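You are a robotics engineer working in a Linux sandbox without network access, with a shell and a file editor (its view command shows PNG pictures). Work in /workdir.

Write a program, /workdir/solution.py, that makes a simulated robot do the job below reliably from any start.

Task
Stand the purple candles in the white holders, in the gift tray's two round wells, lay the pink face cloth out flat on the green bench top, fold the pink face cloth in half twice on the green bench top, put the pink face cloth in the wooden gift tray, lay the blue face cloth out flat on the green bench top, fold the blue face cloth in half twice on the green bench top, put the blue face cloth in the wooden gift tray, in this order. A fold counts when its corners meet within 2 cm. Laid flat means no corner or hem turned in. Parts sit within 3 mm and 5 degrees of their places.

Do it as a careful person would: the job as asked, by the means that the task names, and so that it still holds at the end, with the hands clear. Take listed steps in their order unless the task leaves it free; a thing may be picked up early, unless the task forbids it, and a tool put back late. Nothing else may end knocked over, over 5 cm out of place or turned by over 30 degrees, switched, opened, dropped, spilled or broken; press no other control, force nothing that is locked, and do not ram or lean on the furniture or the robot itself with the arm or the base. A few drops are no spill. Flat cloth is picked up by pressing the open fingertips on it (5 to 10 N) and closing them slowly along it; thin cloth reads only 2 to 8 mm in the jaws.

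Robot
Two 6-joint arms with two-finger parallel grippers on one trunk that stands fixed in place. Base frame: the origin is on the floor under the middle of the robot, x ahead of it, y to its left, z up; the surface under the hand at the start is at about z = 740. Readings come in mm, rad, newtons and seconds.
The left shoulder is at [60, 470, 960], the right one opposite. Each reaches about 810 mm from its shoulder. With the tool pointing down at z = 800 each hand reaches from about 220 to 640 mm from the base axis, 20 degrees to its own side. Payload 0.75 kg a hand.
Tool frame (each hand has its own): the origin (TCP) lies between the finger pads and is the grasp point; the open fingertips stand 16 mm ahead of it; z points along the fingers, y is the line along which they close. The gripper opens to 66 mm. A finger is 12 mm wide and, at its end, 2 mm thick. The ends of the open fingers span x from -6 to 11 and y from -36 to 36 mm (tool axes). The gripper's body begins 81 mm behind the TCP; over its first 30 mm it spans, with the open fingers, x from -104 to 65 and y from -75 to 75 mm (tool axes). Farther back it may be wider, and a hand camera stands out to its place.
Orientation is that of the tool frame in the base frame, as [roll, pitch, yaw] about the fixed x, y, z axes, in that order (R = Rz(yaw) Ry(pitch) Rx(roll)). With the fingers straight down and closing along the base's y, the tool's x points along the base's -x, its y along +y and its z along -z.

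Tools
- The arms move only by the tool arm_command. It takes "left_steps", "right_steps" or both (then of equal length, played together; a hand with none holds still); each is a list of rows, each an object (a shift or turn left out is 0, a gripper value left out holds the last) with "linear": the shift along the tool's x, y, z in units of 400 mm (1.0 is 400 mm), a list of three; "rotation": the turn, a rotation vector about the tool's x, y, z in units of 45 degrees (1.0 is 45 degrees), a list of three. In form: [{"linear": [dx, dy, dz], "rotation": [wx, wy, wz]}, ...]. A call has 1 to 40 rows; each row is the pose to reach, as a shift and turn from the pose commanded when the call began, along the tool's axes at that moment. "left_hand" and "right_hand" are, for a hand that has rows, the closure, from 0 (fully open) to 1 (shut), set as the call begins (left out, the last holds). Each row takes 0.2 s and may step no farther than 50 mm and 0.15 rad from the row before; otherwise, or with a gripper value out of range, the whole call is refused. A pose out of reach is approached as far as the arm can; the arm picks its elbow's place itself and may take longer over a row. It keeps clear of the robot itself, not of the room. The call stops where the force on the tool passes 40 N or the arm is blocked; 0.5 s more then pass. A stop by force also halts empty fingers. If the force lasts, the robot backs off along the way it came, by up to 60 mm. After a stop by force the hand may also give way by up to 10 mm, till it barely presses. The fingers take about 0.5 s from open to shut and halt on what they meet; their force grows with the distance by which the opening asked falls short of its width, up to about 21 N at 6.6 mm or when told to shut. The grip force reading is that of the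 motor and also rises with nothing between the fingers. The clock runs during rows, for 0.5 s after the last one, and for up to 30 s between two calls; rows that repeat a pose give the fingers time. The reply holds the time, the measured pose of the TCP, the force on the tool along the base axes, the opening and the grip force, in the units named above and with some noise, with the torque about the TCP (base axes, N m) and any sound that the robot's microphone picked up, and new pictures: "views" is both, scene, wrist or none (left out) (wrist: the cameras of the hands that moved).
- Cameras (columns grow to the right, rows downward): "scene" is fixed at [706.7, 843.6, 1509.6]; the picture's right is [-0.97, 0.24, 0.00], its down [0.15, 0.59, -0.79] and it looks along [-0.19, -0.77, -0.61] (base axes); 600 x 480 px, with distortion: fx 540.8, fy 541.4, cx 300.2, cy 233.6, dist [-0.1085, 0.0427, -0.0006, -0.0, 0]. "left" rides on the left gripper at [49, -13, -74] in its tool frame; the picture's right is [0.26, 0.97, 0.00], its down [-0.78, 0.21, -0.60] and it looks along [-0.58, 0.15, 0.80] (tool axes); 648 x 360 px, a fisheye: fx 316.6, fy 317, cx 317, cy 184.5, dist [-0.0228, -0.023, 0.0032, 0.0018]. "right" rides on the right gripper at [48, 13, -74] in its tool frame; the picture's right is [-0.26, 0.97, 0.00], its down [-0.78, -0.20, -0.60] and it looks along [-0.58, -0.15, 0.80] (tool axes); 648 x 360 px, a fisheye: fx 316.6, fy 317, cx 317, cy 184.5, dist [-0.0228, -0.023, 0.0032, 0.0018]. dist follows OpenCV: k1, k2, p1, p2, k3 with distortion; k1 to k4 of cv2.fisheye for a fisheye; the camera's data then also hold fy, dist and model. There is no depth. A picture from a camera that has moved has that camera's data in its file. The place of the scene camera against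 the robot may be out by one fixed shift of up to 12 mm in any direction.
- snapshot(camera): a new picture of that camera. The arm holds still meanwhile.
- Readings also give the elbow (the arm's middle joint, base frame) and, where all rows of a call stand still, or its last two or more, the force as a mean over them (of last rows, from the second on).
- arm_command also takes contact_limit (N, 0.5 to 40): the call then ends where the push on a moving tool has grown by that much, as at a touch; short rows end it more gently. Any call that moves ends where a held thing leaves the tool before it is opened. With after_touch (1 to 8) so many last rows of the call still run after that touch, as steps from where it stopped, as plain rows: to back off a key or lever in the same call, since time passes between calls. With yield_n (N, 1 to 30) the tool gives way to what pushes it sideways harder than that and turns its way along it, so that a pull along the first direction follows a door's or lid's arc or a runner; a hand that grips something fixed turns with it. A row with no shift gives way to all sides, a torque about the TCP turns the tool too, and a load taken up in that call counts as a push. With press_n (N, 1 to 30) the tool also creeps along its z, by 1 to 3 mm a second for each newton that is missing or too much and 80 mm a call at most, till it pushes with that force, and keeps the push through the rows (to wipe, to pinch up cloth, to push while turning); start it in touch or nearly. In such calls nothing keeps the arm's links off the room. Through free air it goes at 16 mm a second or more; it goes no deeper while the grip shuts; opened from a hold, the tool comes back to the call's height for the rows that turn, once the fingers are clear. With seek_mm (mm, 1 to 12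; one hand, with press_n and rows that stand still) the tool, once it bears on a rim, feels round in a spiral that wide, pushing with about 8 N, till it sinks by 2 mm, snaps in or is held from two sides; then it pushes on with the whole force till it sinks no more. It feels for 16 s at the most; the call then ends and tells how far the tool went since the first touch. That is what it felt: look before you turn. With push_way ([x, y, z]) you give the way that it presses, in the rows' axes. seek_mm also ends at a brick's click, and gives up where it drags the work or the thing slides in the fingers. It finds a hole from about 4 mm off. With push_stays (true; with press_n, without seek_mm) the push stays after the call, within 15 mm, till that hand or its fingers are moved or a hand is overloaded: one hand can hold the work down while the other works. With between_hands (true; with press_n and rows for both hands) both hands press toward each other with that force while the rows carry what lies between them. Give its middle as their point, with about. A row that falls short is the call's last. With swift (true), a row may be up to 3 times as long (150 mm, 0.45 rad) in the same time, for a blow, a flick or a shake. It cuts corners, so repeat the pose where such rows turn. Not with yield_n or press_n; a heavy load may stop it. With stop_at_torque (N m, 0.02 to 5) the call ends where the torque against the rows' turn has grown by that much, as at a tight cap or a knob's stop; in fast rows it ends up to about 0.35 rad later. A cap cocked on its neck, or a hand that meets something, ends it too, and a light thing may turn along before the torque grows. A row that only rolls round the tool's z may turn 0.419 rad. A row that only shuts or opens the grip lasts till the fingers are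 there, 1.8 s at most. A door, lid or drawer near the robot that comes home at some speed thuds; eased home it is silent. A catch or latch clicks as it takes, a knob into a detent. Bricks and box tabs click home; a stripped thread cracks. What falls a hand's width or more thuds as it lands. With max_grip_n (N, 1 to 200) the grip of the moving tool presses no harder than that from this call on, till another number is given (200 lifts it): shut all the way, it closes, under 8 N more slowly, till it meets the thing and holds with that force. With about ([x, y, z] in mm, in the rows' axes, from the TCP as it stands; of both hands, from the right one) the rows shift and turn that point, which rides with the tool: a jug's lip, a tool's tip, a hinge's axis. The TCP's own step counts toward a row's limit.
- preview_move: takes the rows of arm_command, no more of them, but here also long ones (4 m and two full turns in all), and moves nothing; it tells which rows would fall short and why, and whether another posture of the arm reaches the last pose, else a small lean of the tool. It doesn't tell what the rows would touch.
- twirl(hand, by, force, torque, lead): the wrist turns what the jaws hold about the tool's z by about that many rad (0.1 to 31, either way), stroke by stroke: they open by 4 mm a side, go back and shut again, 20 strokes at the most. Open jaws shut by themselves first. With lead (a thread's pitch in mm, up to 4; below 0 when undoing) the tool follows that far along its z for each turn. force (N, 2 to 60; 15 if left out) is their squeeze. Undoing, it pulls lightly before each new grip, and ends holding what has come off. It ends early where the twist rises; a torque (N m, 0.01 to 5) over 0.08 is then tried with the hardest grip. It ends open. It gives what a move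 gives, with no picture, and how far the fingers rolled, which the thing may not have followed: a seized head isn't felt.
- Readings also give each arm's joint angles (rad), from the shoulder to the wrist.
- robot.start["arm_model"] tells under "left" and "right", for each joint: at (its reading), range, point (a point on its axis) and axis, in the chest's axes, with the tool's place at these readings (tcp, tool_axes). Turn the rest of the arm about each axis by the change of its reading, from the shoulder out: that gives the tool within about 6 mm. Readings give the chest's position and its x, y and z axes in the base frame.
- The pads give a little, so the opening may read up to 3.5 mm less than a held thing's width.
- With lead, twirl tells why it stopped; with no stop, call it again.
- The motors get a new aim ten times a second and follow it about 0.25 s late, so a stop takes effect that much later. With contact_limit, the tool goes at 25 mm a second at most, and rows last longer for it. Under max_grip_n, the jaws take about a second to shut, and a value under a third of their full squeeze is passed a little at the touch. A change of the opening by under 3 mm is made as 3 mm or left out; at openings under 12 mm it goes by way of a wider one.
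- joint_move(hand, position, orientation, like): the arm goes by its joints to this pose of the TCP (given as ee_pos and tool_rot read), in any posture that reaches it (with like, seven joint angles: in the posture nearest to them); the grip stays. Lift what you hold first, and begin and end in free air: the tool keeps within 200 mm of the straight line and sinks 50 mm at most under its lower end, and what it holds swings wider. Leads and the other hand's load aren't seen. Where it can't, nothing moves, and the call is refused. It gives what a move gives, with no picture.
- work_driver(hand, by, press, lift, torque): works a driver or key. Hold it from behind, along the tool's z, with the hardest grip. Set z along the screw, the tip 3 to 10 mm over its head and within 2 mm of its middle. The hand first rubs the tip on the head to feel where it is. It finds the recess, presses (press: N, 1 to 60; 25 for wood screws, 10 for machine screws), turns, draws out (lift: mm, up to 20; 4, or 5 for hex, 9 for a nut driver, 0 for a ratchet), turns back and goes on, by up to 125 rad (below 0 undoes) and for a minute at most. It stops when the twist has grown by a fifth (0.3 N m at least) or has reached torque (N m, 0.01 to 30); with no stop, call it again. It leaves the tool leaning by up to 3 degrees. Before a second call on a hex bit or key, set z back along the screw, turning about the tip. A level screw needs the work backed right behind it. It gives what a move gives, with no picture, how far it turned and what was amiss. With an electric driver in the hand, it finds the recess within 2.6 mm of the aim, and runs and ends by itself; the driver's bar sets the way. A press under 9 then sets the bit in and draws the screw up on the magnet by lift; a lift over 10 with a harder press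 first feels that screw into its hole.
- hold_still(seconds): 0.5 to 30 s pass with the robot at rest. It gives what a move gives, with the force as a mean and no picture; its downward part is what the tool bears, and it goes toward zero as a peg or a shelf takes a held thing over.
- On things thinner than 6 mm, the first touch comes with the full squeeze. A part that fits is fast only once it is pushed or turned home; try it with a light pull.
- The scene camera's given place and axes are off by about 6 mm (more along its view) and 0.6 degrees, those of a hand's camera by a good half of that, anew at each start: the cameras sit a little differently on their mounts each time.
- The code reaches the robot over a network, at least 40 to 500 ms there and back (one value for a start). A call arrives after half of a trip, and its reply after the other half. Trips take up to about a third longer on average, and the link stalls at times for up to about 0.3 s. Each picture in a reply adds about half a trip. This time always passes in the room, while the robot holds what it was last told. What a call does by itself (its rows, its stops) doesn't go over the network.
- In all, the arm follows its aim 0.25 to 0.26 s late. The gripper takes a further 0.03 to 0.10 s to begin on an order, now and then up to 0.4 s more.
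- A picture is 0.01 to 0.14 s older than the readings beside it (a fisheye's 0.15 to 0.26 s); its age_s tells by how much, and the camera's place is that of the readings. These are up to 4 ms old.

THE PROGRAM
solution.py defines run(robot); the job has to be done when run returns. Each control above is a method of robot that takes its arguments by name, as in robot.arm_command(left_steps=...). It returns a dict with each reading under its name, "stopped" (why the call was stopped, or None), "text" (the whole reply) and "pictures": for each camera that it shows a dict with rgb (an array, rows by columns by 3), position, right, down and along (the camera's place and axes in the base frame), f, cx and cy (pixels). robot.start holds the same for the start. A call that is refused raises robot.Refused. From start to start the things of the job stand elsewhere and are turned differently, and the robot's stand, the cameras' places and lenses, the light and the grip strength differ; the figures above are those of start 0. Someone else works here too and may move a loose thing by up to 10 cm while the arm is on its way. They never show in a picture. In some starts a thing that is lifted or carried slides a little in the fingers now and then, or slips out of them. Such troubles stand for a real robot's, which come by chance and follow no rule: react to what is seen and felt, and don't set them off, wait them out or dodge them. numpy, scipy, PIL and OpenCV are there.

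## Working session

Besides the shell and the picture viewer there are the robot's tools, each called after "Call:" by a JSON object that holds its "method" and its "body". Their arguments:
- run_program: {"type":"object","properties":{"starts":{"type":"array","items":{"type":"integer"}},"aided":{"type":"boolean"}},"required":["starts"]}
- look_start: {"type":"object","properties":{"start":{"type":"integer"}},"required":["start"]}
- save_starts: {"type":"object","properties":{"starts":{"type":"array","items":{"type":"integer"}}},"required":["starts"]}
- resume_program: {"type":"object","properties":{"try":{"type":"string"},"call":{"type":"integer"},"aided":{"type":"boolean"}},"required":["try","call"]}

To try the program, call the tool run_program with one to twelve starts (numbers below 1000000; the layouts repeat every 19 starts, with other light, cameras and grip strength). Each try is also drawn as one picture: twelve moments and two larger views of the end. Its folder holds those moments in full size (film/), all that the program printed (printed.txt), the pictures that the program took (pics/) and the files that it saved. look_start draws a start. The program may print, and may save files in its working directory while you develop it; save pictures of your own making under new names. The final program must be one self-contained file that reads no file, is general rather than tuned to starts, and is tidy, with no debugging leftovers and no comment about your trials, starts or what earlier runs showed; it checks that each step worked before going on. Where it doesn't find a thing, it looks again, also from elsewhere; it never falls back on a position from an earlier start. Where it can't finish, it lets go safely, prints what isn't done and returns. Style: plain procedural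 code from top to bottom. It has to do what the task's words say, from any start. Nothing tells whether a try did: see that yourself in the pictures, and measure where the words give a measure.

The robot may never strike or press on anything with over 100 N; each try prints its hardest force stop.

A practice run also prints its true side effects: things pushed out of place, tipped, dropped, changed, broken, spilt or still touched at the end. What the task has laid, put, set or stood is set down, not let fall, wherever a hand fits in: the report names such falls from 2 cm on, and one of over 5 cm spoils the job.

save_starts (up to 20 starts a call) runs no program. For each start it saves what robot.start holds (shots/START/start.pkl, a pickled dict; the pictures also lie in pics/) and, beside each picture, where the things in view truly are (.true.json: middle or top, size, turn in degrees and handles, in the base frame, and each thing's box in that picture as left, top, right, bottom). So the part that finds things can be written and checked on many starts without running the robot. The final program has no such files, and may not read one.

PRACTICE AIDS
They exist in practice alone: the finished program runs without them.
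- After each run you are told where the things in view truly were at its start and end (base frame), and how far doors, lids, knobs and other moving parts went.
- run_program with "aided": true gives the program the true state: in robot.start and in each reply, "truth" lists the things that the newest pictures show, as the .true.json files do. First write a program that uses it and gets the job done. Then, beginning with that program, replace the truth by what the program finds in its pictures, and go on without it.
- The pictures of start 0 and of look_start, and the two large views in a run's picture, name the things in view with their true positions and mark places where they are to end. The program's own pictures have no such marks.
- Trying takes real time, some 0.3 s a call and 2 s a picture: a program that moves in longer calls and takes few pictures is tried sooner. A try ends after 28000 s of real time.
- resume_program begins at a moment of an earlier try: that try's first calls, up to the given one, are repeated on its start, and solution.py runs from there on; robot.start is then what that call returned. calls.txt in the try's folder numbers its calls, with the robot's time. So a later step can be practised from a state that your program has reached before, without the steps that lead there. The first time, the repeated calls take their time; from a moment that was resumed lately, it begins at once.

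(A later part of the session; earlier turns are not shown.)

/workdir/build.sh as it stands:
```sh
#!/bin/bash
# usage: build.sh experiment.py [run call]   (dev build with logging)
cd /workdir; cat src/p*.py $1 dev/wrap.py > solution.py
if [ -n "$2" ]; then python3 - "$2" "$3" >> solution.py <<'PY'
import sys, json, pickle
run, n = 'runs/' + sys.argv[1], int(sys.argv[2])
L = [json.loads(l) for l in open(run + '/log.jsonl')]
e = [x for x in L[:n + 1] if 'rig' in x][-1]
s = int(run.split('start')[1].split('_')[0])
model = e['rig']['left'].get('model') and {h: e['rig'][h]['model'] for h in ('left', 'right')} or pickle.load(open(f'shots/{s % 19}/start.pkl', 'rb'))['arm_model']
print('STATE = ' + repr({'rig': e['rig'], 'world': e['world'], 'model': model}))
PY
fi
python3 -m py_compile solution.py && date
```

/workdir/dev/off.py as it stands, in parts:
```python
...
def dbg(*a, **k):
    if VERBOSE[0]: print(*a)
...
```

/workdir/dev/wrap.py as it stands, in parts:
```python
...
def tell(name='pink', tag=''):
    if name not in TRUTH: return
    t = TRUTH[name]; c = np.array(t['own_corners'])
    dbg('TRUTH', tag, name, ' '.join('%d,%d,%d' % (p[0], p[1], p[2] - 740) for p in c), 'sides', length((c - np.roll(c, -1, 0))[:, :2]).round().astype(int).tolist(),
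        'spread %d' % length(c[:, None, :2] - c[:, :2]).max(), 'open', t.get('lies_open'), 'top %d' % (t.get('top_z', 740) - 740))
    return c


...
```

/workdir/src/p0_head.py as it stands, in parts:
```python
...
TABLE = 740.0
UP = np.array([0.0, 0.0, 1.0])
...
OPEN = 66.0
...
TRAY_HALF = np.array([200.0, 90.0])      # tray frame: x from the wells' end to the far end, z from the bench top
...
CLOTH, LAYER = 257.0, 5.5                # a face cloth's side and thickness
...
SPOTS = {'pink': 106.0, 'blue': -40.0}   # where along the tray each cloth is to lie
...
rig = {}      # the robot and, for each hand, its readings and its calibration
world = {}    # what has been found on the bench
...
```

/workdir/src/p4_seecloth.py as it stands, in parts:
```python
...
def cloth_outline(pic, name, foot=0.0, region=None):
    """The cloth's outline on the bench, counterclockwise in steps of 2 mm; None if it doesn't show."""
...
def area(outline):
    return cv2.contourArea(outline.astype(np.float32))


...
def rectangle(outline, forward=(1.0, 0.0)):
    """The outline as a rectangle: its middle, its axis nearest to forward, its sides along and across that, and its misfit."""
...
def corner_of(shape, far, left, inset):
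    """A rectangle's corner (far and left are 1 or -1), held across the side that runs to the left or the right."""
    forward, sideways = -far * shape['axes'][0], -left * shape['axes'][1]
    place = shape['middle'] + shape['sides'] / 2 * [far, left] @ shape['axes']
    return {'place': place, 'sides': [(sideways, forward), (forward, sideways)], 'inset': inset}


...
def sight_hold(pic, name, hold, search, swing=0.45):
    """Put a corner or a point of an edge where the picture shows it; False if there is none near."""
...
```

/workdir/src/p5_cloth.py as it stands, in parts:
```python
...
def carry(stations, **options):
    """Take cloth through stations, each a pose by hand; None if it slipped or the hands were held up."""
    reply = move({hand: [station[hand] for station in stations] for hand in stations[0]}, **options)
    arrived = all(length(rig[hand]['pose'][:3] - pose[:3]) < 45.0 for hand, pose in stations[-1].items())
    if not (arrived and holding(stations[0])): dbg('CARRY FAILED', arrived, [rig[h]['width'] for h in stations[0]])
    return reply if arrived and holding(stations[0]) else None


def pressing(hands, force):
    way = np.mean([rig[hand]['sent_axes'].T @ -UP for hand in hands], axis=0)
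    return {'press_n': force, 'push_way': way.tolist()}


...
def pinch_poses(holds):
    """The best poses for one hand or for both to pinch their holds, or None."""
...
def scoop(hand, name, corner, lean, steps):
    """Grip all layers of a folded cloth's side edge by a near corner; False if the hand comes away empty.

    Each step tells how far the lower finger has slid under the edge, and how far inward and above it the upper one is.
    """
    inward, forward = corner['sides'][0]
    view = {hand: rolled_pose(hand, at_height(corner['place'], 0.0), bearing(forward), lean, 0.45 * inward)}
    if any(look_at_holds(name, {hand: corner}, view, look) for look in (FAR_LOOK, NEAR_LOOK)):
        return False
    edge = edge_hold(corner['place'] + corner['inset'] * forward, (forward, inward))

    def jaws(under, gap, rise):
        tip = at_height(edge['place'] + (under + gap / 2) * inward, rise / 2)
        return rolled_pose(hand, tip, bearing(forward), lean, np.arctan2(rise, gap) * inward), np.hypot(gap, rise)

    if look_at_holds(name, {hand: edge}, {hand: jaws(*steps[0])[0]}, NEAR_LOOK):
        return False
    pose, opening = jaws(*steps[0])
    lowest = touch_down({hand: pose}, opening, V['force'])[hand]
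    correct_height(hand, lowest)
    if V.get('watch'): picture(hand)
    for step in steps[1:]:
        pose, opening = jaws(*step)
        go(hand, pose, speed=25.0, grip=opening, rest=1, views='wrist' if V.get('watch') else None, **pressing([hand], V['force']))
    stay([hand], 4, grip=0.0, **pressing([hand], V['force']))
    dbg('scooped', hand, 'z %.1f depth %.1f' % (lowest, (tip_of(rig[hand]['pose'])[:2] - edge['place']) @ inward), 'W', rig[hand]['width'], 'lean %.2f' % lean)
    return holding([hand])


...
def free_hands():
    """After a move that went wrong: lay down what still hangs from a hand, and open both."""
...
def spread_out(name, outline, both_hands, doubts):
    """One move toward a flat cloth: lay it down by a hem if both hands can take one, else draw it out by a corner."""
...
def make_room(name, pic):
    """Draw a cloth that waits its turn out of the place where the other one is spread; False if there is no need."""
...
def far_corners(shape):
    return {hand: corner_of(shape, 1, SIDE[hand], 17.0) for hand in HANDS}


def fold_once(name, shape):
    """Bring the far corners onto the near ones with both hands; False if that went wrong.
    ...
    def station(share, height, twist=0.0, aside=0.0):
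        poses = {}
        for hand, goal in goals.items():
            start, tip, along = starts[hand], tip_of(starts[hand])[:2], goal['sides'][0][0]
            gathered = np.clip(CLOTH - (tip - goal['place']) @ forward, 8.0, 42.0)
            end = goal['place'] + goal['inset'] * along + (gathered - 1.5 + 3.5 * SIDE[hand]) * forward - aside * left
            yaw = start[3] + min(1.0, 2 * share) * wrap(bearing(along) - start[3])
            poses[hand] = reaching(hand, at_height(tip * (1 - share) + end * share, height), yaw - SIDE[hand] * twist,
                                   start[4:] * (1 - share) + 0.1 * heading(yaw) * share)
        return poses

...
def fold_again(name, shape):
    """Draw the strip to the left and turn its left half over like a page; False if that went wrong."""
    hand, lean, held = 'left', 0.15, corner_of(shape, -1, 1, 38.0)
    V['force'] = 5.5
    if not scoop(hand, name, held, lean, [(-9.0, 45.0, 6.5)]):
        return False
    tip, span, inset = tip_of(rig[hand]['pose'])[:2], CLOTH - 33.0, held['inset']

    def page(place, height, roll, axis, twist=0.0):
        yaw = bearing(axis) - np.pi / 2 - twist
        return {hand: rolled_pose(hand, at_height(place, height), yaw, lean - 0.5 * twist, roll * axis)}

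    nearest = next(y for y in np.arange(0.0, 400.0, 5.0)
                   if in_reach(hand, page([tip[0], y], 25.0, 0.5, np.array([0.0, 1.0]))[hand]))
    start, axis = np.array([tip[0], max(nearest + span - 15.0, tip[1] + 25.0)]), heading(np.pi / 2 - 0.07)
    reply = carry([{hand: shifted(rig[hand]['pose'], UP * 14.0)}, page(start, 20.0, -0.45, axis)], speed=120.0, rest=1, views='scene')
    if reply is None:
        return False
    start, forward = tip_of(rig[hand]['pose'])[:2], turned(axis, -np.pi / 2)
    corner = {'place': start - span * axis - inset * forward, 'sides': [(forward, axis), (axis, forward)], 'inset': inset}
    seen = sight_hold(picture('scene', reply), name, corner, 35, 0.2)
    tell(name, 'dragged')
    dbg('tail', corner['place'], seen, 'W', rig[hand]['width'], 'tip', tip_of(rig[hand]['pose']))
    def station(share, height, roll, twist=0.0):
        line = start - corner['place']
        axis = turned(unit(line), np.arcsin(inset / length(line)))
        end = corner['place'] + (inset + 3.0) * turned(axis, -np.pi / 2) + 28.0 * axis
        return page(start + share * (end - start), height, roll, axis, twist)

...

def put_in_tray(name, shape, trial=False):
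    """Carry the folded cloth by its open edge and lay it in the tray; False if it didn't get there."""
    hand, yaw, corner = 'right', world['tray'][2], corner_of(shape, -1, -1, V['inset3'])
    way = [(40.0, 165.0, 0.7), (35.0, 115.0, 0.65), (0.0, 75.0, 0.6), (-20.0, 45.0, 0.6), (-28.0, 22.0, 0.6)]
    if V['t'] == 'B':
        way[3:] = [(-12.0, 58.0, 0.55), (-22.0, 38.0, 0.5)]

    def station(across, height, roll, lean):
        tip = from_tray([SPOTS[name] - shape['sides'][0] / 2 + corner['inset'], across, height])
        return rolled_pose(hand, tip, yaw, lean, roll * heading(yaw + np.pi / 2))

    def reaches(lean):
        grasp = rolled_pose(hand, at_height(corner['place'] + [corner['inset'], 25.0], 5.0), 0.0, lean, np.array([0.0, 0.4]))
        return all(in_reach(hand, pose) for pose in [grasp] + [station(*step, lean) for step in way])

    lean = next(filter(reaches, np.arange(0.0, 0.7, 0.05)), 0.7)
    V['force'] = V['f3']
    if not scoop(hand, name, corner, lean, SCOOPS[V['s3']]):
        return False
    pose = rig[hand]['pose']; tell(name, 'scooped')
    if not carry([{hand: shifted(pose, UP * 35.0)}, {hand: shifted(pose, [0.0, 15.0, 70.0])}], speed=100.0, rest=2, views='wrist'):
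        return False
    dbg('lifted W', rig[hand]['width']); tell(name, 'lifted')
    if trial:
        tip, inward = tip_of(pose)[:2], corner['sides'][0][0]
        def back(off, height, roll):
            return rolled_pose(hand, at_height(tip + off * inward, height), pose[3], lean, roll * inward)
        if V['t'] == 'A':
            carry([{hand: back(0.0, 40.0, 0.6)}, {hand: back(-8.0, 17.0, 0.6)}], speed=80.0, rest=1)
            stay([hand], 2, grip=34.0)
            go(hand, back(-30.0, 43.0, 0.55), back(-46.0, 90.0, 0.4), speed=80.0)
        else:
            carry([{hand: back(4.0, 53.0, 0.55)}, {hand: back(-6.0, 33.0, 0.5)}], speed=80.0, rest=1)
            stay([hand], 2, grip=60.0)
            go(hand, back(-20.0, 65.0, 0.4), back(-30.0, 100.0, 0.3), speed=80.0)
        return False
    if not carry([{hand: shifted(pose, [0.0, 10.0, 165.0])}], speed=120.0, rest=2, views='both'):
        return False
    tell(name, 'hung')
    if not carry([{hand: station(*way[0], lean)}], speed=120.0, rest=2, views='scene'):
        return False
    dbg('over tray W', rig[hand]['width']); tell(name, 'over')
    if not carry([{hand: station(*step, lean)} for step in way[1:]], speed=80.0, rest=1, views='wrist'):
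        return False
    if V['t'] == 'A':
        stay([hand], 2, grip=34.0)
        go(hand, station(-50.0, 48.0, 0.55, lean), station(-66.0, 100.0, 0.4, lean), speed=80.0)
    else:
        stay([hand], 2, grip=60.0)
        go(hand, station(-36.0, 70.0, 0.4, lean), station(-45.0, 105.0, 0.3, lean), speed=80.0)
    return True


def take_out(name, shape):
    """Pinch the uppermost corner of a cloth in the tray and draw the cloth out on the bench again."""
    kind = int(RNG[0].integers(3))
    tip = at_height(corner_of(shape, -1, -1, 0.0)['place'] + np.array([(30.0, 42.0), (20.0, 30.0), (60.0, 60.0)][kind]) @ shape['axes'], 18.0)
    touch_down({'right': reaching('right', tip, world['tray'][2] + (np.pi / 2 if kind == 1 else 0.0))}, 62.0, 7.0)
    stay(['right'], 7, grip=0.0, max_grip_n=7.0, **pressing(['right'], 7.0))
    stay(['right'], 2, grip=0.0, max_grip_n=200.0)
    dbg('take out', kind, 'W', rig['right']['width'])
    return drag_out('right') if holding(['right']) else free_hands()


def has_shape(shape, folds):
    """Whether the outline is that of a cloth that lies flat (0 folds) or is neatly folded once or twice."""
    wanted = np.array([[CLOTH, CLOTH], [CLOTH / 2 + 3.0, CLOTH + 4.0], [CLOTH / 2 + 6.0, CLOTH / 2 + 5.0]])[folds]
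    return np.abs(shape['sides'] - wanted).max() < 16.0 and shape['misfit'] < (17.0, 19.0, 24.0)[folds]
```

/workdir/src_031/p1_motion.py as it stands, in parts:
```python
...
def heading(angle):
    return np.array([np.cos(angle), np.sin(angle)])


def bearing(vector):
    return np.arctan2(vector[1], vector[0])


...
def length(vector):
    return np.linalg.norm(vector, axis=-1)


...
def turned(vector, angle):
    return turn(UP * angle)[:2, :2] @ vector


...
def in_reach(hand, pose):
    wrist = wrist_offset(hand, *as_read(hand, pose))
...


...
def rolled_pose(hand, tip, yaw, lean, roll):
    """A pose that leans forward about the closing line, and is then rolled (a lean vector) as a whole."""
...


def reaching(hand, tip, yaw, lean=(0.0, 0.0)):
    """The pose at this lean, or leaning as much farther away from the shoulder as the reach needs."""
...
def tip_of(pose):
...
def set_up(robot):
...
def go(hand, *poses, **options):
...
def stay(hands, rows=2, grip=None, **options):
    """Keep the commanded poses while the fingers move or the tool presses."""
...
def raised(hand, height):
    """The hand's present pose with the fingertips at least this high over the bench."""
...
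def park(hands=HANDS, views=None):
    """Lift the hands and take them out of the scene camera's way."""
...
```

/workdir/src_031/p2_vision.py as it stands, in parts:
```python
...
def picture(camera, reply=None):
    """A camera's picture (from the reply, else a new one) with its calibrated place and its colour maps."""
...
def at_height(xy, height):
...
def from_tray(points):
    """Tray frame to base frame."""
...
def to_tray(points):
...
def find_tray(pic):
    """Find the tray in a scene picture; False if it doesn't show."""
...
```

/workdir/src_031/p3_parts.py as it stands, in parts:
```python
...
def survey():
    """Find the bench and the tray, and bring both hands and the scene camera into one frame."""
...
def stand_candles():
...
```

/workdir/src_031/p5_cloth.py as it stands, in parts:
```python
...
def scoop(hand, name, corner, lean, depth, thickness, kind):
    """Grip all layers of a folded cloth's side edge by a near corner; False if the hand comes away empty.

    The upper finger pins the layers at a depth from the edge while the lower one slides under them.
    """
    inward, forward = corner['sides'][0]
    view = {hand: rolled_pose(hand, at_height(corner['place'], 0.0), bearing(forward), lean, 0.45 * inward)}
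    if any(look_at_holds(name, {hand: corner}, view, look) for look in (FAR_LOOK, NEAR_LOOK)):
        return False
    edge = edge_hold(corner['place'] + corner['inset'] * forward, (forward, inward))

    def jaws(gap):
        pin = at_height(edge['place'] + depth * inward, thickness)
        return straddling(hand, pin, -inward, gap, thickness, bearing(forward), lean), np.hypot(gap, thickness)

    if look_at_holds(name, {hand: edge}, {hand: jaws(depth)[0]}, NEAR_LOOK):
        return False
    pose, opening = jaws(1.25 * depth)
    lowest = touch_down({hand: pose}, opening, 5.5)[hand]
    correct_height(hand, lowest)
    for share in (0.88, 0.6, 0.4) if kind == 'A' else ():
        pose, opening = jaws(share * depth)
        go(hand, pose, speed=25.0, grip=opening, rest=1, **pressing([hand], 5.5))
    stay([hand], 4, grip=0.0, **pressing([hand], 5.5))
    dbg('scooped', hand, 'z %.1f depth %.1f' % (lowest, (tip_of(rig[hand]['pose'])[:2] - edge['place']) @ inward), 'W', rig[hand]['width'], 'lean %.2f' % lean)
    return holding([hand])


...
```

View /workdir/start0/pics/000_scene.png

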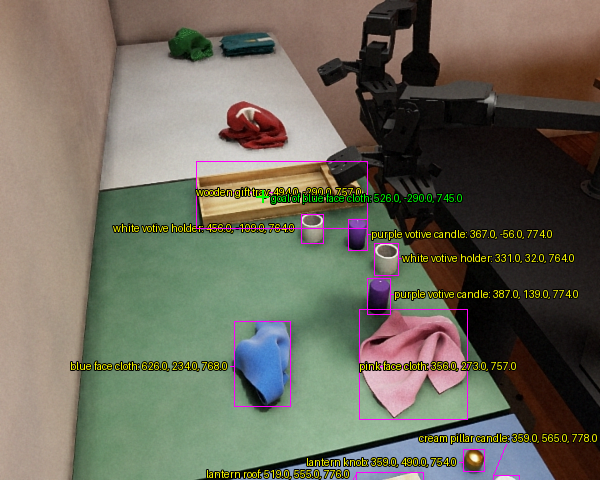

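```bash
cd /workdir && cp -r src src_036 && python3 - <<'EOF'
import re
p='src/p5_cloth.py'; s=open(p).read()
s=s.replace("""    def jaws(under, gap, rise):
        tip = at_height(edge['place'] + (under + gap / 2) * inward, rise / 2)""","""    def jaws(under, gap, rise, lift=0.0):
        tip = at_height(edge['place'] + (under + gap / 2) * inward, lift + rise / 2)""")
s=s.replace("""    if V.get('watch'): picture(hand)
""","")
s=s.replace("""rest=1, views='wrist' if V.get('watch') else None, **pressing""","""rest=1, **pressing""")
s=s.replace("""    stay([hand], 4, grip=0.0, **pressing([hand], V['force']))
    dbg('scooped'""","""    stay([hand], 4 if V['grip'] > 100 else 6, grip=0.0, max_grip_n=V['grip'], **pressing([hand], V['force']))
    dbg('scooped'""")
s=s.replace("""            end = goal['place'] + goal['inset'] * along + (gathered""","""            end = goal['place'] + (goal['inset'] + V['slack'] * (aside > 0)) * along + (gathered""")
s=s.replace("""start[4:] * (1 - share) + 0.1 * heading(yaw) * share)""","""start[4:] * (1 - share) + (0.1 + V['slack'] / 80) * heading(yaw) * share)""")
s=s.replace("""    V['force'] = 5.5
""","""    V['force'] = 5.5; V['grip'] = 200.0
""")
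s=s.replace("""max(nearest + span - 15.0, tip[1] + 25.0)])""","""max(nearest + span - 15.0, world['tray'][1] + 220.0 + span, tip[1] + 25.0)])""")
s=s.replace("""(inset + 3.0) * turned(axis, -np.pi / 2) + 28.0 * axis""","""inset * turned(axis, -np.pi / 2) + 30.0 * axis""")
a=s.index("def put_in_tray"); b=s.index("def take_out")
s=s[:a]+'''def put_in_tray(name, shape, trial=False):
    """Carry the folded cloth by its open edge and lay it in the tray; False if it didn't get there."""
    hand, corner, (forward, inward) = 'right', corner_of(shape, -1, -1, 42.0), shape['axes']
    steps, hang, k = SCOOPS[V['s3']], V['hang'], V['down']
    last = -76.0 + steps[0][0] + steps[0][1]
    way = [(last + 100.0 * k, 165.0, hang), (last + 95.0 * k, 117.0, hang), (last + 50.0 * k, 72.0, (hang + 0.6) / 2), (last + 16.0 * k, 38.0, 0.6), (last, 22.0, 0.6)]
    rise = [(12.0 * V['up'], 22.0, 0.75), (50.0 * V['up'], 68.0, (hang + 0.7) / 2), (95.0 * V['up'], 117.0, hang), (95.0 * V['up'], 165.0, hang)]
    yaw = 0.0 if trial else world['tray'][2]

    def station(across, height, roll, lean):
        tip = from_tray([SPOTS[name] - shape['sides'][0] / 2 + corner['inset'], across, height])
        if trial:
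            tip = np.array([335.0, max(20.0, world['tray'][1] + 215.0) + 66.0 + across, TABLE + height - 5.0])
        return rolled_pose(hand, tip, yaw, lean, roll * heading(yaw + np.pi / 2))

    def lifted(inside, height, roll, lean):
        tip = at_height(corner['place'] + corner['inset'] * forward + inside * inward, height)
        return rolled_pose(hand, tip, bearing(forward), lean, roll * inward)

    def reaches(lean):
        poses = [lifted(30.0, 10.0, 0.37, lean)] + [lifted(45.0 + d, h, r, lean) for d, h, r in rise] + [station(*step, lean) for step in way]
        return all(in_reach(hand, pose) for pose in poses)

    lean = next(filter(reaches, np.arange(-0.2, 0.7, 0.05)), 0.7)
    V['force'] = 6.0; V['grip'] = V['grip3']
    if not scoop(hand, name, corner, lean, steps):
        return False
    tell(name, 'scooped')
    inside = (tip_of(rig[hand]['pose'])[:2] - corner['place']) @ inward
    up = [{hand: lifted(inside + d, h, r, lean)} for d, h, r in rise]
    if not carry(up[:2], speed=80.0, rest=2, views='wrist'):
        return False
    dbg('lifted W', rig[hand]['width']); tell(name, 'lifted')
    if not carry(up[2:] + [{hand: station(*way[0], lean)}], speed=120.0, rest=2):
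        return False
    if not carry([{hand: station(*step, lean)} for step in way[1:]], speed=80.0, rest=1, views='wrist'):
        return False
    tell(name, 'laid')
    stay([hand], 2, grip=34.0, max_grip_n=200.0)
    go(hand, station(last - 22.0, 48.0, 0.55, lean), station(last - 38.0, 100.0, 0.4, lean), speed=80.0)
    return not trial


'''+s[b:]
open(p,'w').write(s)
EOF
cat > dev/x4.py <<'EOF'
V = dict(slack=0.0, grip=200.0)
RNG = [None]
SCOOPS = {'D': [(-9.0, 49.0, 24.0), (12.0, 28.0, 23.0), (25.0, 15.0, 16.0)],
          'K': [(-8.0, 60.0, 23.0), (17.0, 35.0, 21.0), (30.0, 22.0, 13.0, 6.0), (41.0, 11.0, 6.6, 10.0)],
          'E': [(-8.0, 60.0, 23.0), (14.0, 38.0, 23.0), (32.0, 20.0, 19.0)]}


def pick_variants():
    r = RNG[0]
    V.update(s3=str(r.choice(list('DKE'))), hang=float(r.choice([0.7, 0.35])), up=float(r.choice([0.1, 0.65])),
             down=float(r.choice([0.8, 1.0, 1.25])), grip3=float(r.choice([200.0, 9.0])))


def check_views(name, shape, folds, hand='right'):
    f, l = shape['axes']; corner = corner_of(shape, -1, -1, 20.0)
    def view(nadir, yaw, height):
        d = heading(yaw); e = turned(d, np.pi / 2)
        return reaching(hand, at_height(corner['place'] + np.array(nadir) @ shape['axes'] + 45.0 * d - 13.0 * e, height), yaw)
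    yaw = bearing(f)
    reply = go(hand, raised(hand, 110.0), view((-45.0, -20.0), yaw + 0.6, 110.0), grip=OPEN, rest=2, views='wrist'); tell(name, 'checka')
    sight_hold(picture(hand, reply), name, corner, 25, 0.2)
    go(hand, view((-42.0, -36.0), yaw + np.pi / 4, 80.0), speed=100.0, rest=2, views='wrist'); tell(name, 'checkb')
    dbg('corner', corner['place'], yaw)
    if folds == 3:
        go(hand, view((-85.0, -30.0), yaw + 0.3, 88.0 if name == 'blue' else 45.0), speed=100.0, rest=2, views='wrist'); tell(name, 'checkc')
        go(hand, raised(hand, 110.0))


def pack_cloth(name, until):
    for _ in range(4):
        try:
            return pack_cloth_(name, until)
        except Exception:
            dbg('EXC', _tb.format_exc())


def pack_cloth_(name, until):
    folds, doubts, stale, widest, rooms, trials = 0, [], 0, 0.0, 0, 0
    while _CLK[0] < until:
        doubts += free_hands()
        pic = picture('scene', park(views='scene'))
        c = tell(name, 'folds %d' % folds)
        if name == 'pink' and folds == 0 and rooms < 3 and make_room('blue', pic):
            rooms += 1
            continue
        outline = cloth_outline(pic, name)
        if outline is None:
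            continue
        if np.all(np.abs(to_tray(at_height(outline.mean(axis=0), 0.0))[:2]) < TRAY_HALF):
            shape = rectangle(cloth_outline(pic, name, 18.0, world['tray'][:2] + np.array([[-220.0, -130.0], [220.0, 130.0]])), heading(world['tray'][2]))
            dbg('in tray', shape['sides'], 'misfit %.0f' % shape['misfit'], to_tray(at_height(shape['middle'], 0.0))[:2] - [SPOTS[name], 0.0])
            if folds == 3:
                check_views(name, shape, 3)
                return
            doubts, folds = take_out(name, shape), 0
            continue
        shape = rectangle(outline)
        dbg('SHAPE', folds, shape['sides'], 'misfit %.0f area %.2f' % (shape['misfit'], area(outline) / CLOTH ** 2), shape['middle'])
        if folds == 3 or (folds == 2 and length(c[:, None, :2] - c[:, :2]).max() > 50.0) or (folds < 2 and not has_shape(shape, folds)):
            folds = 0
        if folds == 2:
            find_tray(pic)
            if trials in (0, 2):
                check_views(name, shape, 2)
            pick_variants(); dbg('SCOOPV', V)
            trials += 1
            folds += put_in_tray(name, shape, trials < 4 and _CLK[0] < until - 80 and length(c[:, None, :2] - c[:, :2]).max() < 30.0)
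        elif folds == 1:
            folds += fold_again(name, shape)
        elif has_shape(shape, 0) and shape['axes'][0, 0] > 0.96 and pinch_poses(far_corners(shape)):
            V['slack'] = float(RNG[0].choice([5.0, 10.0, 15.0])); dbg('VARIANTS', V)
            folds += fold_once(name, shape)
            stale, widest, doubts, trials = 0, 0.0, [], 0
        else:
            stale = 0 if area(outline) > 1.03 * widest else stale + 1
            widest = max(widest, area(outline))
            if spread_out(name, outline, stale < 2, doubts) == 1:
                stale, widest = 0, 0.0


def run(robot):
    set_up(robot)
    RNG[0] = np.random.default_rng(int(abs(rig['left']['read_at'][0] * 1000 + rig['right']['read_at'][1] * 77)))
    survey()
    stand_candles()
    dbg('CANDLES DONE')
    try:
        for name in ('pink', 'blue'):
            pack_cloth(name, 1050.0)
            dbg('PACKED', name)
    except GiveUp as problem:
        dbg('GAVE UP', problem)
    free_hands()
    park()


EOF
cat dev/mock.py
```

```text
"""dry run of cloth moves on an ideal robot without vision"""
import sys, json, numpy as np
NS={}; src=open('/workdir/solution.py').read().split('# ======== development only')[0]; exec(compile(src,'sol','exec'),NS)
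from scipy.spatial.transform import Rotation
from off import start_of, load
import traceback as _tb
NS.update(dbg=lambda *a:None,tell=lambda *a:None,_CLK=[0],_tb=_tb)
class Bot:
    def __init__(s,start): s.start=start; s.r={k:v for k,v in start.items() if k!='pictures'}; s.t=0; s.Refused=Exception
    def hold_still(s,seconds): return s.r
    def arm_command(s,**k):
        s.r=dict(s.r,stopped=None)
        for h in ('left','right'):
            if h+'_steps' in k:
                rows=k[h+'_steps']; assert 1<=len(rows)<=40
                a=np.array([[0]*6]+[r['linear']+r['rotation'] for r in rows]); d=np.diff(a,axis=0)
                assert np.linalg.norm(d[:,:3],axis=1).max()*400<50,'step'; 
                q=Rotation.from_rotvec(a[:,3:]*np.pi/4); assert (q[:-1].inv()*q[1:]).magnitude().max()<0.15,'turn'
                R=NS['rig'][h]['sent_axes']; s.r[h+'_ee_pos']=np.array(s.r[h+'_ee_pos'])+R@a[-1,:3]*400
                s.r[h+'_tool_rot']=(Rotation.from_matrix(R)*q[-1]*Rotation.from_matrix(R).inv()*Rotation.from_euler('xyz',s.r[h+'_tool_rot'])).as_euler('xyz')
                if h+'_hand' in k: s.r[h+'_width']=max(3.0,66*(1-k[h+'_hand']))
                n=len(rows)
        s.t+=0.2*n+0.8
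        return s.r
def setup(run='029_start1',n=111):
    e=load('/workdir/runs/'+run)[n]; bot=Bot(start_of(int(run.split('start')[1]))); NS['set_up'](bot)
    NS['world'].update(tray=np.array(e['world']['tray']),bench=np.array(e['world']['bench']),filled=['candle']*2,eye=np.array([700,800,1500.]))
    NS['picture']=lambda *a:{}; NS['sight_hold']=lambda *a,**k:True; NS['PLAY']=NS['PLAY']*0
    old=NS['move']
    def move(paths,*a,**k):
        for h,ps in paths.items():
            for p in ps:
                w=NS['wrist_offset'](h,*NS['as_read'](h,p))
                if np.linalg.norm(w)>600: print('   far',h,p.round(2),np.linalg.norm(w).round(),_tb.extract_stack()[-3].name,_tb.extract_stack()[-4].name)
        return old(paths,*a,**k)
    NS['move']=move
    return bot
sh=lambda m,s:{'middle':np.array(m,float),'axes':np.eye(2),'sides':np.array(s,float),'misfit':5}
if __name__=='__main__':
    for run,n in (('029_start1',111),('029_start8',156)):
        bot=setup(run,n); g=NS; g['RNG'][0]=np.random.default_rng(0); y=g['work_line']()
        for k in range(5):
            g['pick_variants'](); t=bot.t; g['park']()
            r=[g['fold_once']('pink',sh([411,y],[257,257]))]; g['park'](); pass
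            r+=[g['fold_again']('pink',sh([385,y],[129,265]))]; p=g['rig']['left']['pose'].round(); g['park'](); g['check_views']('pink',sh([385,p[1]+70],[132,132]),2,'right')
            r+=[g['put_in_tray']('pink',sh([385,p[1]+70],[132,132]),True),g['put_in_tray']('pink',sh([385,p[1]+70],[132,132]))]; g['park'](); m=g['from_tray']([106,0,0])[:2]; g['check_views']('pink',sh(m,[132,132]),3,'right'); g['take_out']('pink',sh(m,[132,132]))
            print(g['V'],r,p[:2],round(bot.t-t))
```

```bash
cd /workdir && ./build.sh dev/x4.py && cd dev && python3 mock.py 2>&1 | cut -c1-200 | uniq | head -50
```

```text
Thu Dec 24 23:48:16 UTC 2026
{'slack': 0.0, 'grip': 200.0, 's3': 'E', 'hang': 0.35, 'up': 0.65, 'down': 0.8, 'grip3': 200.0, 'force': 6.0} [True, True, False, True] [344.  46.] 152
{'slack': 0.0, 'grip': 9.0, 's3': 'D', 'hang': 0.7, 'up': 0.1, 'down': 1.25, 'grip3': 9.0, 'force': 6.0} [True, True, False, True] [344.  46.] 151
   far right [352.99 153.39 918.31  -0.13   0.71   0.29] 602.0 put_in_tray <module>
   far right [326.99 182.14 913.31  -0.13   0.71   0.29] 622.0 put_in_tray <module>
   far right [326.99 175.89 865.31  -0.13   0.71   0.29] 611.0 put_in_tray <module>
   far right [352.99 153.39 918.31  -0.13   0.71   0.29] 602.0 put_in_tray <module>
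{'slack': 0.0, 'grip': 9.0, 's3': 'K', 'hang': 0.35, 'up': 0.65, 'down': 1.25, 'grip3': 9.0, 'force': 6.0} [True, True, False, True] [344.  46.] 160
   far right [326.99 182.14 913.31  -0.13   0.71   0.29] 622.0 put_in_tray <module>
   far right [326.99 175.89 865.31  -0.13   0.71   0.29] 611.0 put_in_tray <module>
{'slack': 0.0, 'grip': 9.0, 's3': 'K', 'hang': 0.35, 'up': 0.1, 'down': 1.25, 'grip3': 9.0, 'force': 6.0} [True, True, False, True] [344.  46.] 157
   far right [352.99 153.39 918.31  -0.13   0.71   0.29] 601.0 put_in_tray <module>
{'slack': 0.0, 'grip': 9.0, 's3': 'K', 'hang': 0.35, 'up': 0.65, 'down': 0.8, 'grip3': 9.0, 'force': 6.0} [True, True, False, True] [344.  46.] 157
{'slack': 0.0, 'grip': 200.0, 's3': 'E', 'hang': 0.35, 'up': 0.65, 'down': 0.8, 'grip3': 200.0, 'force': 6.0} [True, True, False, True] [344.  46.] 150
{'slack': 0.0, 'grip': 9.0, 's3': 'D', 'hang': 0.7, 'up': 0.1, 'down': 1.25, 'grip3': 9.0, 'force': 6.0} [True, True, False, True] [344.  46.] 149
   far right [352.99 153.39 918.31  -0.13   0.71   0.29] 602.0 put_in_tray <module>
   far right [326.99 183.88 913.31  -0.13   0.71   0.29] 624.0 put_in_tray <module>
   far right [352.99 153.39 918.31  -0.13   0.71   0.29] 602.0 carry put_in_tray
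   far right [326.99 183.88 913.31  -0.13   0.71   0.29] 624.0 carry put_in_tray
   far right [326.99 177.63 865.31  -0.13   0.71   0.29] 613.0 put_in_tray <module>
   far right [326.99 177.63 865.31  -0.13   0.71   0.29] 613.0 carry put_in_tray
   far right [352.99 153.39 918.31  -0.13   0.71   0.29] 602.0 put_in_tray <module>
   far right [352.99 153.39 918.31  -0.13   0.71   0.29] 602.0 carry put_in_tray
{'slack': 0.0, 'grip': 9.0, 's3': 'K', 'hang': 0.35, 'up': 0.65, 'down': 1.25, 'grip3': 9.0, 'force': 6.0} [True, True, False, True] [344.  46.] 158
   far right [326.99 183.88 913.31  -0.13   0.71   0.29] 624.0 put_in_tray <module>
   far right [326.99 183.88 913.31  -0.13   0.71   0.29] 624.0 carry put_in_tray
   far right [326.99 177.63 865.31  -0.13   0.71   0.29] 613.0 put_in_tray <module>
   far right [326.99 177.63 865.31  -0.13   0.71   0.29] 613.0 carry put_in_tray
{'slack': 0.0, 'grip': 9.0, 's3': 'K', 'hang': 0.35, 'up': 0.1, 'down': 1.25, 'grip3': 9.0, 'force': 6.0} [True, True, False, True] [344.  46.] 155
   far right [352.99 153.39 918.31  -0.13   0.71   0.29] 601.0 put_in_tray <module>
   far right [352.99 153.39 918.31  -0.13   0.71   0.29] 601.0 carry put_in_tray
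   far right [352.99 153.39 918.31  -0.13   0.71   0.29] 601.0 put_in_tray <module>
   far right [352.99 153.39 918.31  -0.13   0.71   0.29] 601.0 carry put_in_tray
{'slack': 0.0, 'grip': 9.0, 's3': 'K', 'hang': 0.35, 'up': 0.65, 'down': 0.8, 'grip3': 9.0, 'force': 6.0} [True, True, False, True] [344.  46.] 155
```

```bash
cd /workdir && sed -i "s/hang=float(r.choice(\[0.7, 0.35\]))/hang=0.7/" dev/x4.py && sed -i "s/max(20.0, world\['tray'\]\[1\] + 215.0) + 66.0/max(5.0, world['tray'][1] + 205.0) + 66.0/" src/p5_cloth.py && sed -i "s/ + 220.0 + span/ + 215.0 + span/" src/p5_cloth.py && sed -i "s/dbg=lambda \*a:None/dbg=lambda *a:print('    ',a[-1]) if a[0]=='scooped' else None/" dev/mock.py && ./build.sh dev/x4.py && cd dev && python3 mock.py 2>&1 | cut -c1-200 | uniq | head -50
```

```text
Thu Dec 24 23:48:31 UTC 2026
     lean 0.15
     lean -0.00
{'slack': 0.0, 'grip': 200.0, 's3': 'E', 'hang': 0.7, 'up': 0.65, 'down': 1.0, 'grip3': 200.0, 'force': 6.0} [True, True, False, True] [344.  46.] 149
     lean 0.15
     lean -0.15
{'slack': 0.0, 'grip': 200.0, 's3': 'D', 'hang': 0.7, 'up': 0.1, 'down': 0.8, 'grip3': 200.0, 'force': 6.0} [True, True, False, True] [344.  46.] 149
     lean 0.15
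     lean -0.00
{'slack': 0.0, 'grip': 9.0, 's3': 'K', 'hang': 0.7, 'up': 0.65, 'down': 1.0, 'grip3': 9.0, 'force': 6.0} [True, True, False, True] [344.  46.] 154
     lean 0.15
     lean -0.00
{'slack': 0.0, 'grip': 9.0, 's3': 'E', 'hang': 0.7, 'up': 0.65, 'down': 1.0, 'grip3': 9.0, 'force': 6.0} [True, True, False, True] [344.  46.] 150
     lean 0.15
     lean -0.00
{'slack': 0.0, 'grip': 200.0, 's3': 'D', 'hang': 0.7, 'up': 0.65, 'down': 1.25, 'grip3': 200.0, 'force': 6.0} [True, True, False, True] [344.  46.] 153
     lean 0.15
     lean -0.00
{'slack': 0.0, 'grip': 200.0, 's3': 'E', 'hang': 0.7, 'up': 0.65, 'down': 1.0, 'grip3': 200.0, 'force': 6.0} [True, True, False, True] [344.  46.] 147
     lean 0.15
     lean -0.15
     lean -0.10
{'slack': 0.0, 'grip': 200.0, 's3': 'D', 'hang': 0.7, 'up': 0.1, 'down': 0.8, 'grip3': 200.0, 'force': 6.0} [True, True, False, True] [344.  46.] 148
     lean 0.15
     lean -0.00
{'slack': 0.0, 'grip': 9.0, 's3': 'K', 'hang': 0.7, 'up': 0.65, 'down': 1.0, 'grip3': 9.0, 'force': 6.0} [True, True, False, True] [344.  46.] 152
     lean 0.15
     lean -0.00
{'slack': 0.0, 'grip': 9.0, 's3': 'E', 'hang': 0.7, 'up': 0.65, 'down': 1.0, 'grip3': 9.0, 'force': 6.0} [True, True, False, True] [344.  46.] 149
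     lean 0.15
     lean -0.00
{'slack': 0.0, 'grip': 200.0, 's3': 'D', 'hang': 0.7, 'up': 0.65, 'down': 1.25, 'grip3': 200.0, 'force': 6.0} [True, True, False, True] [344.  46.] 152
```

```bash
cd /workdir; ls; ls runs | tail -15; wc -l solution.py src/*.py dev/x4.py
```

```text
__pycache__
build.sh
dev
last.sh
pics
runs
sheet.py
shots
solution.py
src
src_029
src_031
src_036
start0
tools_sheet.py
view
031_start32
031_start35
031_start36
036_start100
036_start114
036_start134
036_start138
036_start143
036_start144
036_start146
036_start164
036_start176
036_start20
036_start35
036_start36
  1719 solution.py
    54 src/p0_head.py
   245 src/p1_motion.py
   331 src/p2_vision.py
   335 src/p3_parts.py
   128 src/p4_seecloth.py
   437 src/p5_cloth.py
    96 dev/x4.py
  3345 total
```

```bash
cd /workdir; cat dev/x4.py; cat dev/wrap.py; cat build.sh
```

```text
V = dict(slack=0.0, grip=200.0)
RNG = [None]
SCOOPS = {'D': [(-9.0, 49.0, 24.0), (12.0, 28.0, 23.0), (25.0, 15.0, 16.0)],
          'K': [(-8.0, 60.0, 23.0), (17.0, 35.0, 21.0), (30.0, 22.0, 13.0, 6.0), (41.0, 11.0, 6.6, 10.0)],
          'E': [(-8.0, 60.0, 23.0), (14.0, 38.0, 23.0), (32.0, 20.0, 19.0)]}


def pick_variants():
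    r = RNG[0]
    V.update(s3=str(r.choice(list('DKE'))), hang=0.7, up=float(r.choice([0.1, 0.65])),
             down=float(r.choice([0.8, 1.0, 1.25])), grip3=float(r.choice([200.0, 9.0])))


def check_views(name, shape, folds, hand='right'):
    f, l = shape['axes']; corner = corner_of(shape, -1, -1, 20.0)
    def view(nadir, yaw, height):
        d = heading(yaw); e = turned(d, np.pi / 2)
        return reaching(hand, at_height(corner['place'] + np.array(nadir) @ shape['axes'] + 45.0 * d - 13.0 * e, height), yaw)
    yaw = bearing(f)
    reply = go(hand, raised(hand, 110.0), view((-45.0, -20.0), yaw + 0.6, 110.0), grip=OPEN, rest=2, views='wrist'); tell(name, 'checka')
    sight_hold(picture(hand, reply), name, corner, 25, 0.2)
    go(hand, view((-42.0, -36.0), yaw + np.pi / 4, 80.0), speed=100.0, rest=2, views='wrist'); tell(name, 'checkb')
    dbg('corner', corner['place'], yaw)
    if folds == 3:
        go(hand, view((-85.0, -30.0), yaw + 0.3, 88.0 if name == 'blue' else 45.0), speed=100.0, rest=2, views='wrist'); tell(name, 'checkc')
        go(hand, raised(hand, 110.0))


def pack_cloth(name, until):
    for _ in range(4):
        try:
            return pack_cloth_(name, until)
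        except Exception:
            dbg('EXC', _tb.format_exc())


def pack_cloth_(name, until):
    folds, doubts, stale, widest, rooms, trials = 0, [], 0, 0.0, 0, 0
    while _CLK[0] < until:
        doubts += free_hands()
        pic = picture('scene', park(views='scene'))
        c = tell(name, 'folds %d' % folds)
        if name == 'pink' and folds == 0 and rooms < 3 and make_room('blue', pic):
            rooms += 1
            continue
        outline = cloth_outline(pic, name)
        if outline is None:
            continue
        if np.all(np.abs(to_tray(at_height(outline.mean(axis=0), 0.0))[:2]) < TRAY_HALF):
            shape = rectangle(cloth_outline(pic, name, 18.0, world['tray'][:2] + np.array([[-220.0, -130.0], [220.0, 130.0]])), heading(world['tray'][2]))
            dbg('in tray', shape['sides'], 'misfit %.0f' % shape['misfit'], to_tray(at_height(shape['middle'], 0.0))[:2] - [SPOTS[name], 0.0])
            if folds == 3:
                check_views(name, shape, 3)
                return
            doubts, folds = take_out(name, shape), 0
            continue
        shape = rectangle(outline)
        dbg('SHAPE', folds, shape['sides'], 'misfit %.0f area %.2f' % (shape['misfit'], area(outline) / CLOTH ** 2), shape['middle'])
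        if folds == 3 or (folds == 2 and length(c[:, None, :2] - c[:, :2]).max() > 50.0) or (folds < 2 and not has_shape(shape, folds)):
            folds = 0
        if folds == 2:
            find_tray(pic)
            if trials in (0, 2):
                check_views(name, shape, 2)
            pick_variants(); dbg('SCOOPV', V)
            trials += 1
            folds += put_in_tray(name, shape, trials < 4 and _CLK[0] < until - 80 and length(c[:, None, :2] - c[:, :2]).max() < 30.0)
        elif folds == 1:
            folds += fold_again(name, shape)
        elif has_shape(shape, 0) and shape['axes'][0, 0] > 0.96 and pinch_poses(far_corners(shape)):
            V['slack'] = float(RNG[0].choice([5.0, 10.0, 15.0])); dbg('VARIANTS', V)
            folds += fold_once(name, shape)
            stale, widest, doubts, trials = 0, 0.0, [], 0
        else:
            stale = 0 if area(outline) > 1.03 * widest else stale + 1
            widest = max(widest, area(outline))
            if spread_out(name, outline, stale < 2, doubts) == 1:
                stale, widest = 0, 0.0


def run(robot):
    set_up(robot)
    RNG[0] = np.random.default_rng(int(abs(rig['left']['read_at'][0] * 1000 + rig['right']['read_at'][1] * 77)))
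    survey()
    stand_candles()
    dbg('CANDLES DONE')
    try:
        for name in ('pink', 'blue'):
            pack_cloth(name, 1050.0)
            dbg('PACKED', name)
    except GiveUp as problem:
        dbg('GAVE UP', problem)
    free_hands()
    park()




# ======== development only ========
import json as _json, time as _time, traceback as _tb, pickle as _pk
_N = [0]; _T0 = [0]; TRUTH = {}; _CLK = [0]
np.set_printoptions(precision=1, suppress=True, linewidth=200)


def dbg(*a):
    txt = ' '.join(('%.2f' % x) if isinstance(x, float) else str(x) for x in a)
    with open('dbg.txt', 'a') as f:
        f.write('[%d %.0fs] %s\n' % (_N[0] - 1, _CLK[0], txt))


def dump(name, **k):
    with open('d%03d_%s.pkl' % (_N[0] - 1, name), 'wb') as f:
        _pk.dump(k, f)


def _plain(v):
    if isinstance(v, dict): return {k: _plain(x) for k, x in v.items() if k not in ('robot', 'model_')}
    if isinstance(v, (list, tuple)): return [_plain(x) for x in v]
    return v.tolist() if hasattr(v, 'tolist') else v


def _log(name, kw, r):
    e = {k: v for k, v in r.items() if k not in ('pictures', 'text', 'arm_model')}
    e['call'] = name; e['real'] = _time.time() - _T0[0]
    e['kw'] = {k: (len(v) if k.endswith('steps') else v) for k, v in kw.items()}
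    e['last'] = {k: v[-1] for k, v in kw.items() if k.endswith('steps')}
    e['pics'] = {c: {k: v for k, v in p.items() if k != 'rgb'} for c, p in (r.get('pictures') or {}).items()}
    if e['pics']:
        e['rig'] = rig; e['world'] = {k: v for k, v in world.items() if k != 'heaps'}
    for c, p in (r.get('pictures') or {}).items():
        cv2.imwrite('n%03d_%s.png' % (_N[0], c), np.ascontiguousarray(p['rgb'][:, :, ::-1]))
    for t in r.get('truth') or []:
        if 'cloth' in t['name']: TRUTH[t['name'].split()[0]] = t
    with open('log.jsonl', 'a') as f:
        f.write(_json.dumps(_plain(e)) + '\n')
    _N[0] += 1; _CLK[0] = r.get('clock', _CLK[0])
    if r.get('stopped'): dbg('STOPPED', r['stopped'][:110])
    for k in r:
        if 'out of reach' in k: dbg('SHORT', k[:6], r[k])
    if 'sound' in r.get('text', ''): dbg('SOUND', [l for l in r['text'].split('\n') if 'sound' in l])


class _Proxy:
    def __init__(self, robot):
        self._r = robot; self.start = robot.start; self.Refused = robot.Refused
        _T0[0] = _time.time(); _log('start', {}, robot.start)

    def __getattr__(self, name):
        def call(**kw):
            r = getattr(self._r, name)(**kw)
            _log(name, kw, r)
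            return r
        return call


def _arr(v):
    if isinstance(v, dict): return {k: (x if k == 'model' else _arr(x)) for k, x in v.items()}
    if isinstance(v, list):
        try: return np.array(v, float) if v and v[0] is not None and not isinstance(v[0], str) else v
        except Exception: return v
    return v


def resume(robot):
    rig.clear(); world.clear()
    rig.update(_arr(STATE['rig'])); world.update(_arr(STATE['world'])); rig['robot'] = robot
    for h in HANDS:
        rig[h]['model'] = STATE['model'][h]; rig[h]['lead'] = np.zeros(7)
    take_readings(robot.hold_still(seconds=0.5))
    for h in HANDS: rig[h]['sent_axes'] = rig[h]['read_axes']


def tell(name='pink', tag=''):
    if name not in TRUTH: return
    t = TRUTH[name]; c = np.array(t['own_corners'])
    dbg('TRUTH', tag, name, ' '.join('%d,%d,%d' % (p[0], p[1], p[2] - 740) for p in c), 'sides', length((c - np.roll(c, -1, 0))[:, :2]).round().astype(int).tolist(),
        'spread %d' % length(c[:, None, :2] - c[:, :2]).max(), 'open', t.get('lies_open'), 'top %d' % (t.get('top_z', 740) - 740))
    return c


_run = run


def run(robot):
    try:
        _run(_Proxy(robot))
    except Exception:
        dbg(_tb.format_exc()); print(_tb.format_exc()[-700:])
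    print('real %.0f s' % (_time.time() - _T0[0]))
#!/bin/bash
# usage: build.sh experiment.py [run call]   (dev build with logging)
cd /workdir; cat src/p*.py $1 dev/wrap.py > solution.py
if [ -n "$2" ]; then python3 - "$2" "$3" >> solution.py <<'PY'
import sys, json, pickle
run, n = 'runs/' + sys.argv[1], int(sys.argv[2])
L = [json.loads(l) for l in open(run + '/log.jsonl')]
e = [x for x in L[:n + 1] if 'rig' in x][-1]
s = int(run.split('start')[1].split('_')[0])
model = e['rig']['left'].get('model') and {h: e['rig'][h]['model'] for h in ('left', 'right')} or pickle.load(open(f'shots/{s % 19}/start.pkl', 'rb'))['arm_model']
print('STATE = ' + repr({'rig': e['rig'], 'world': e['world'], 'model': model}))
PY
fi
python3 -m py_compile solution.py && date
```

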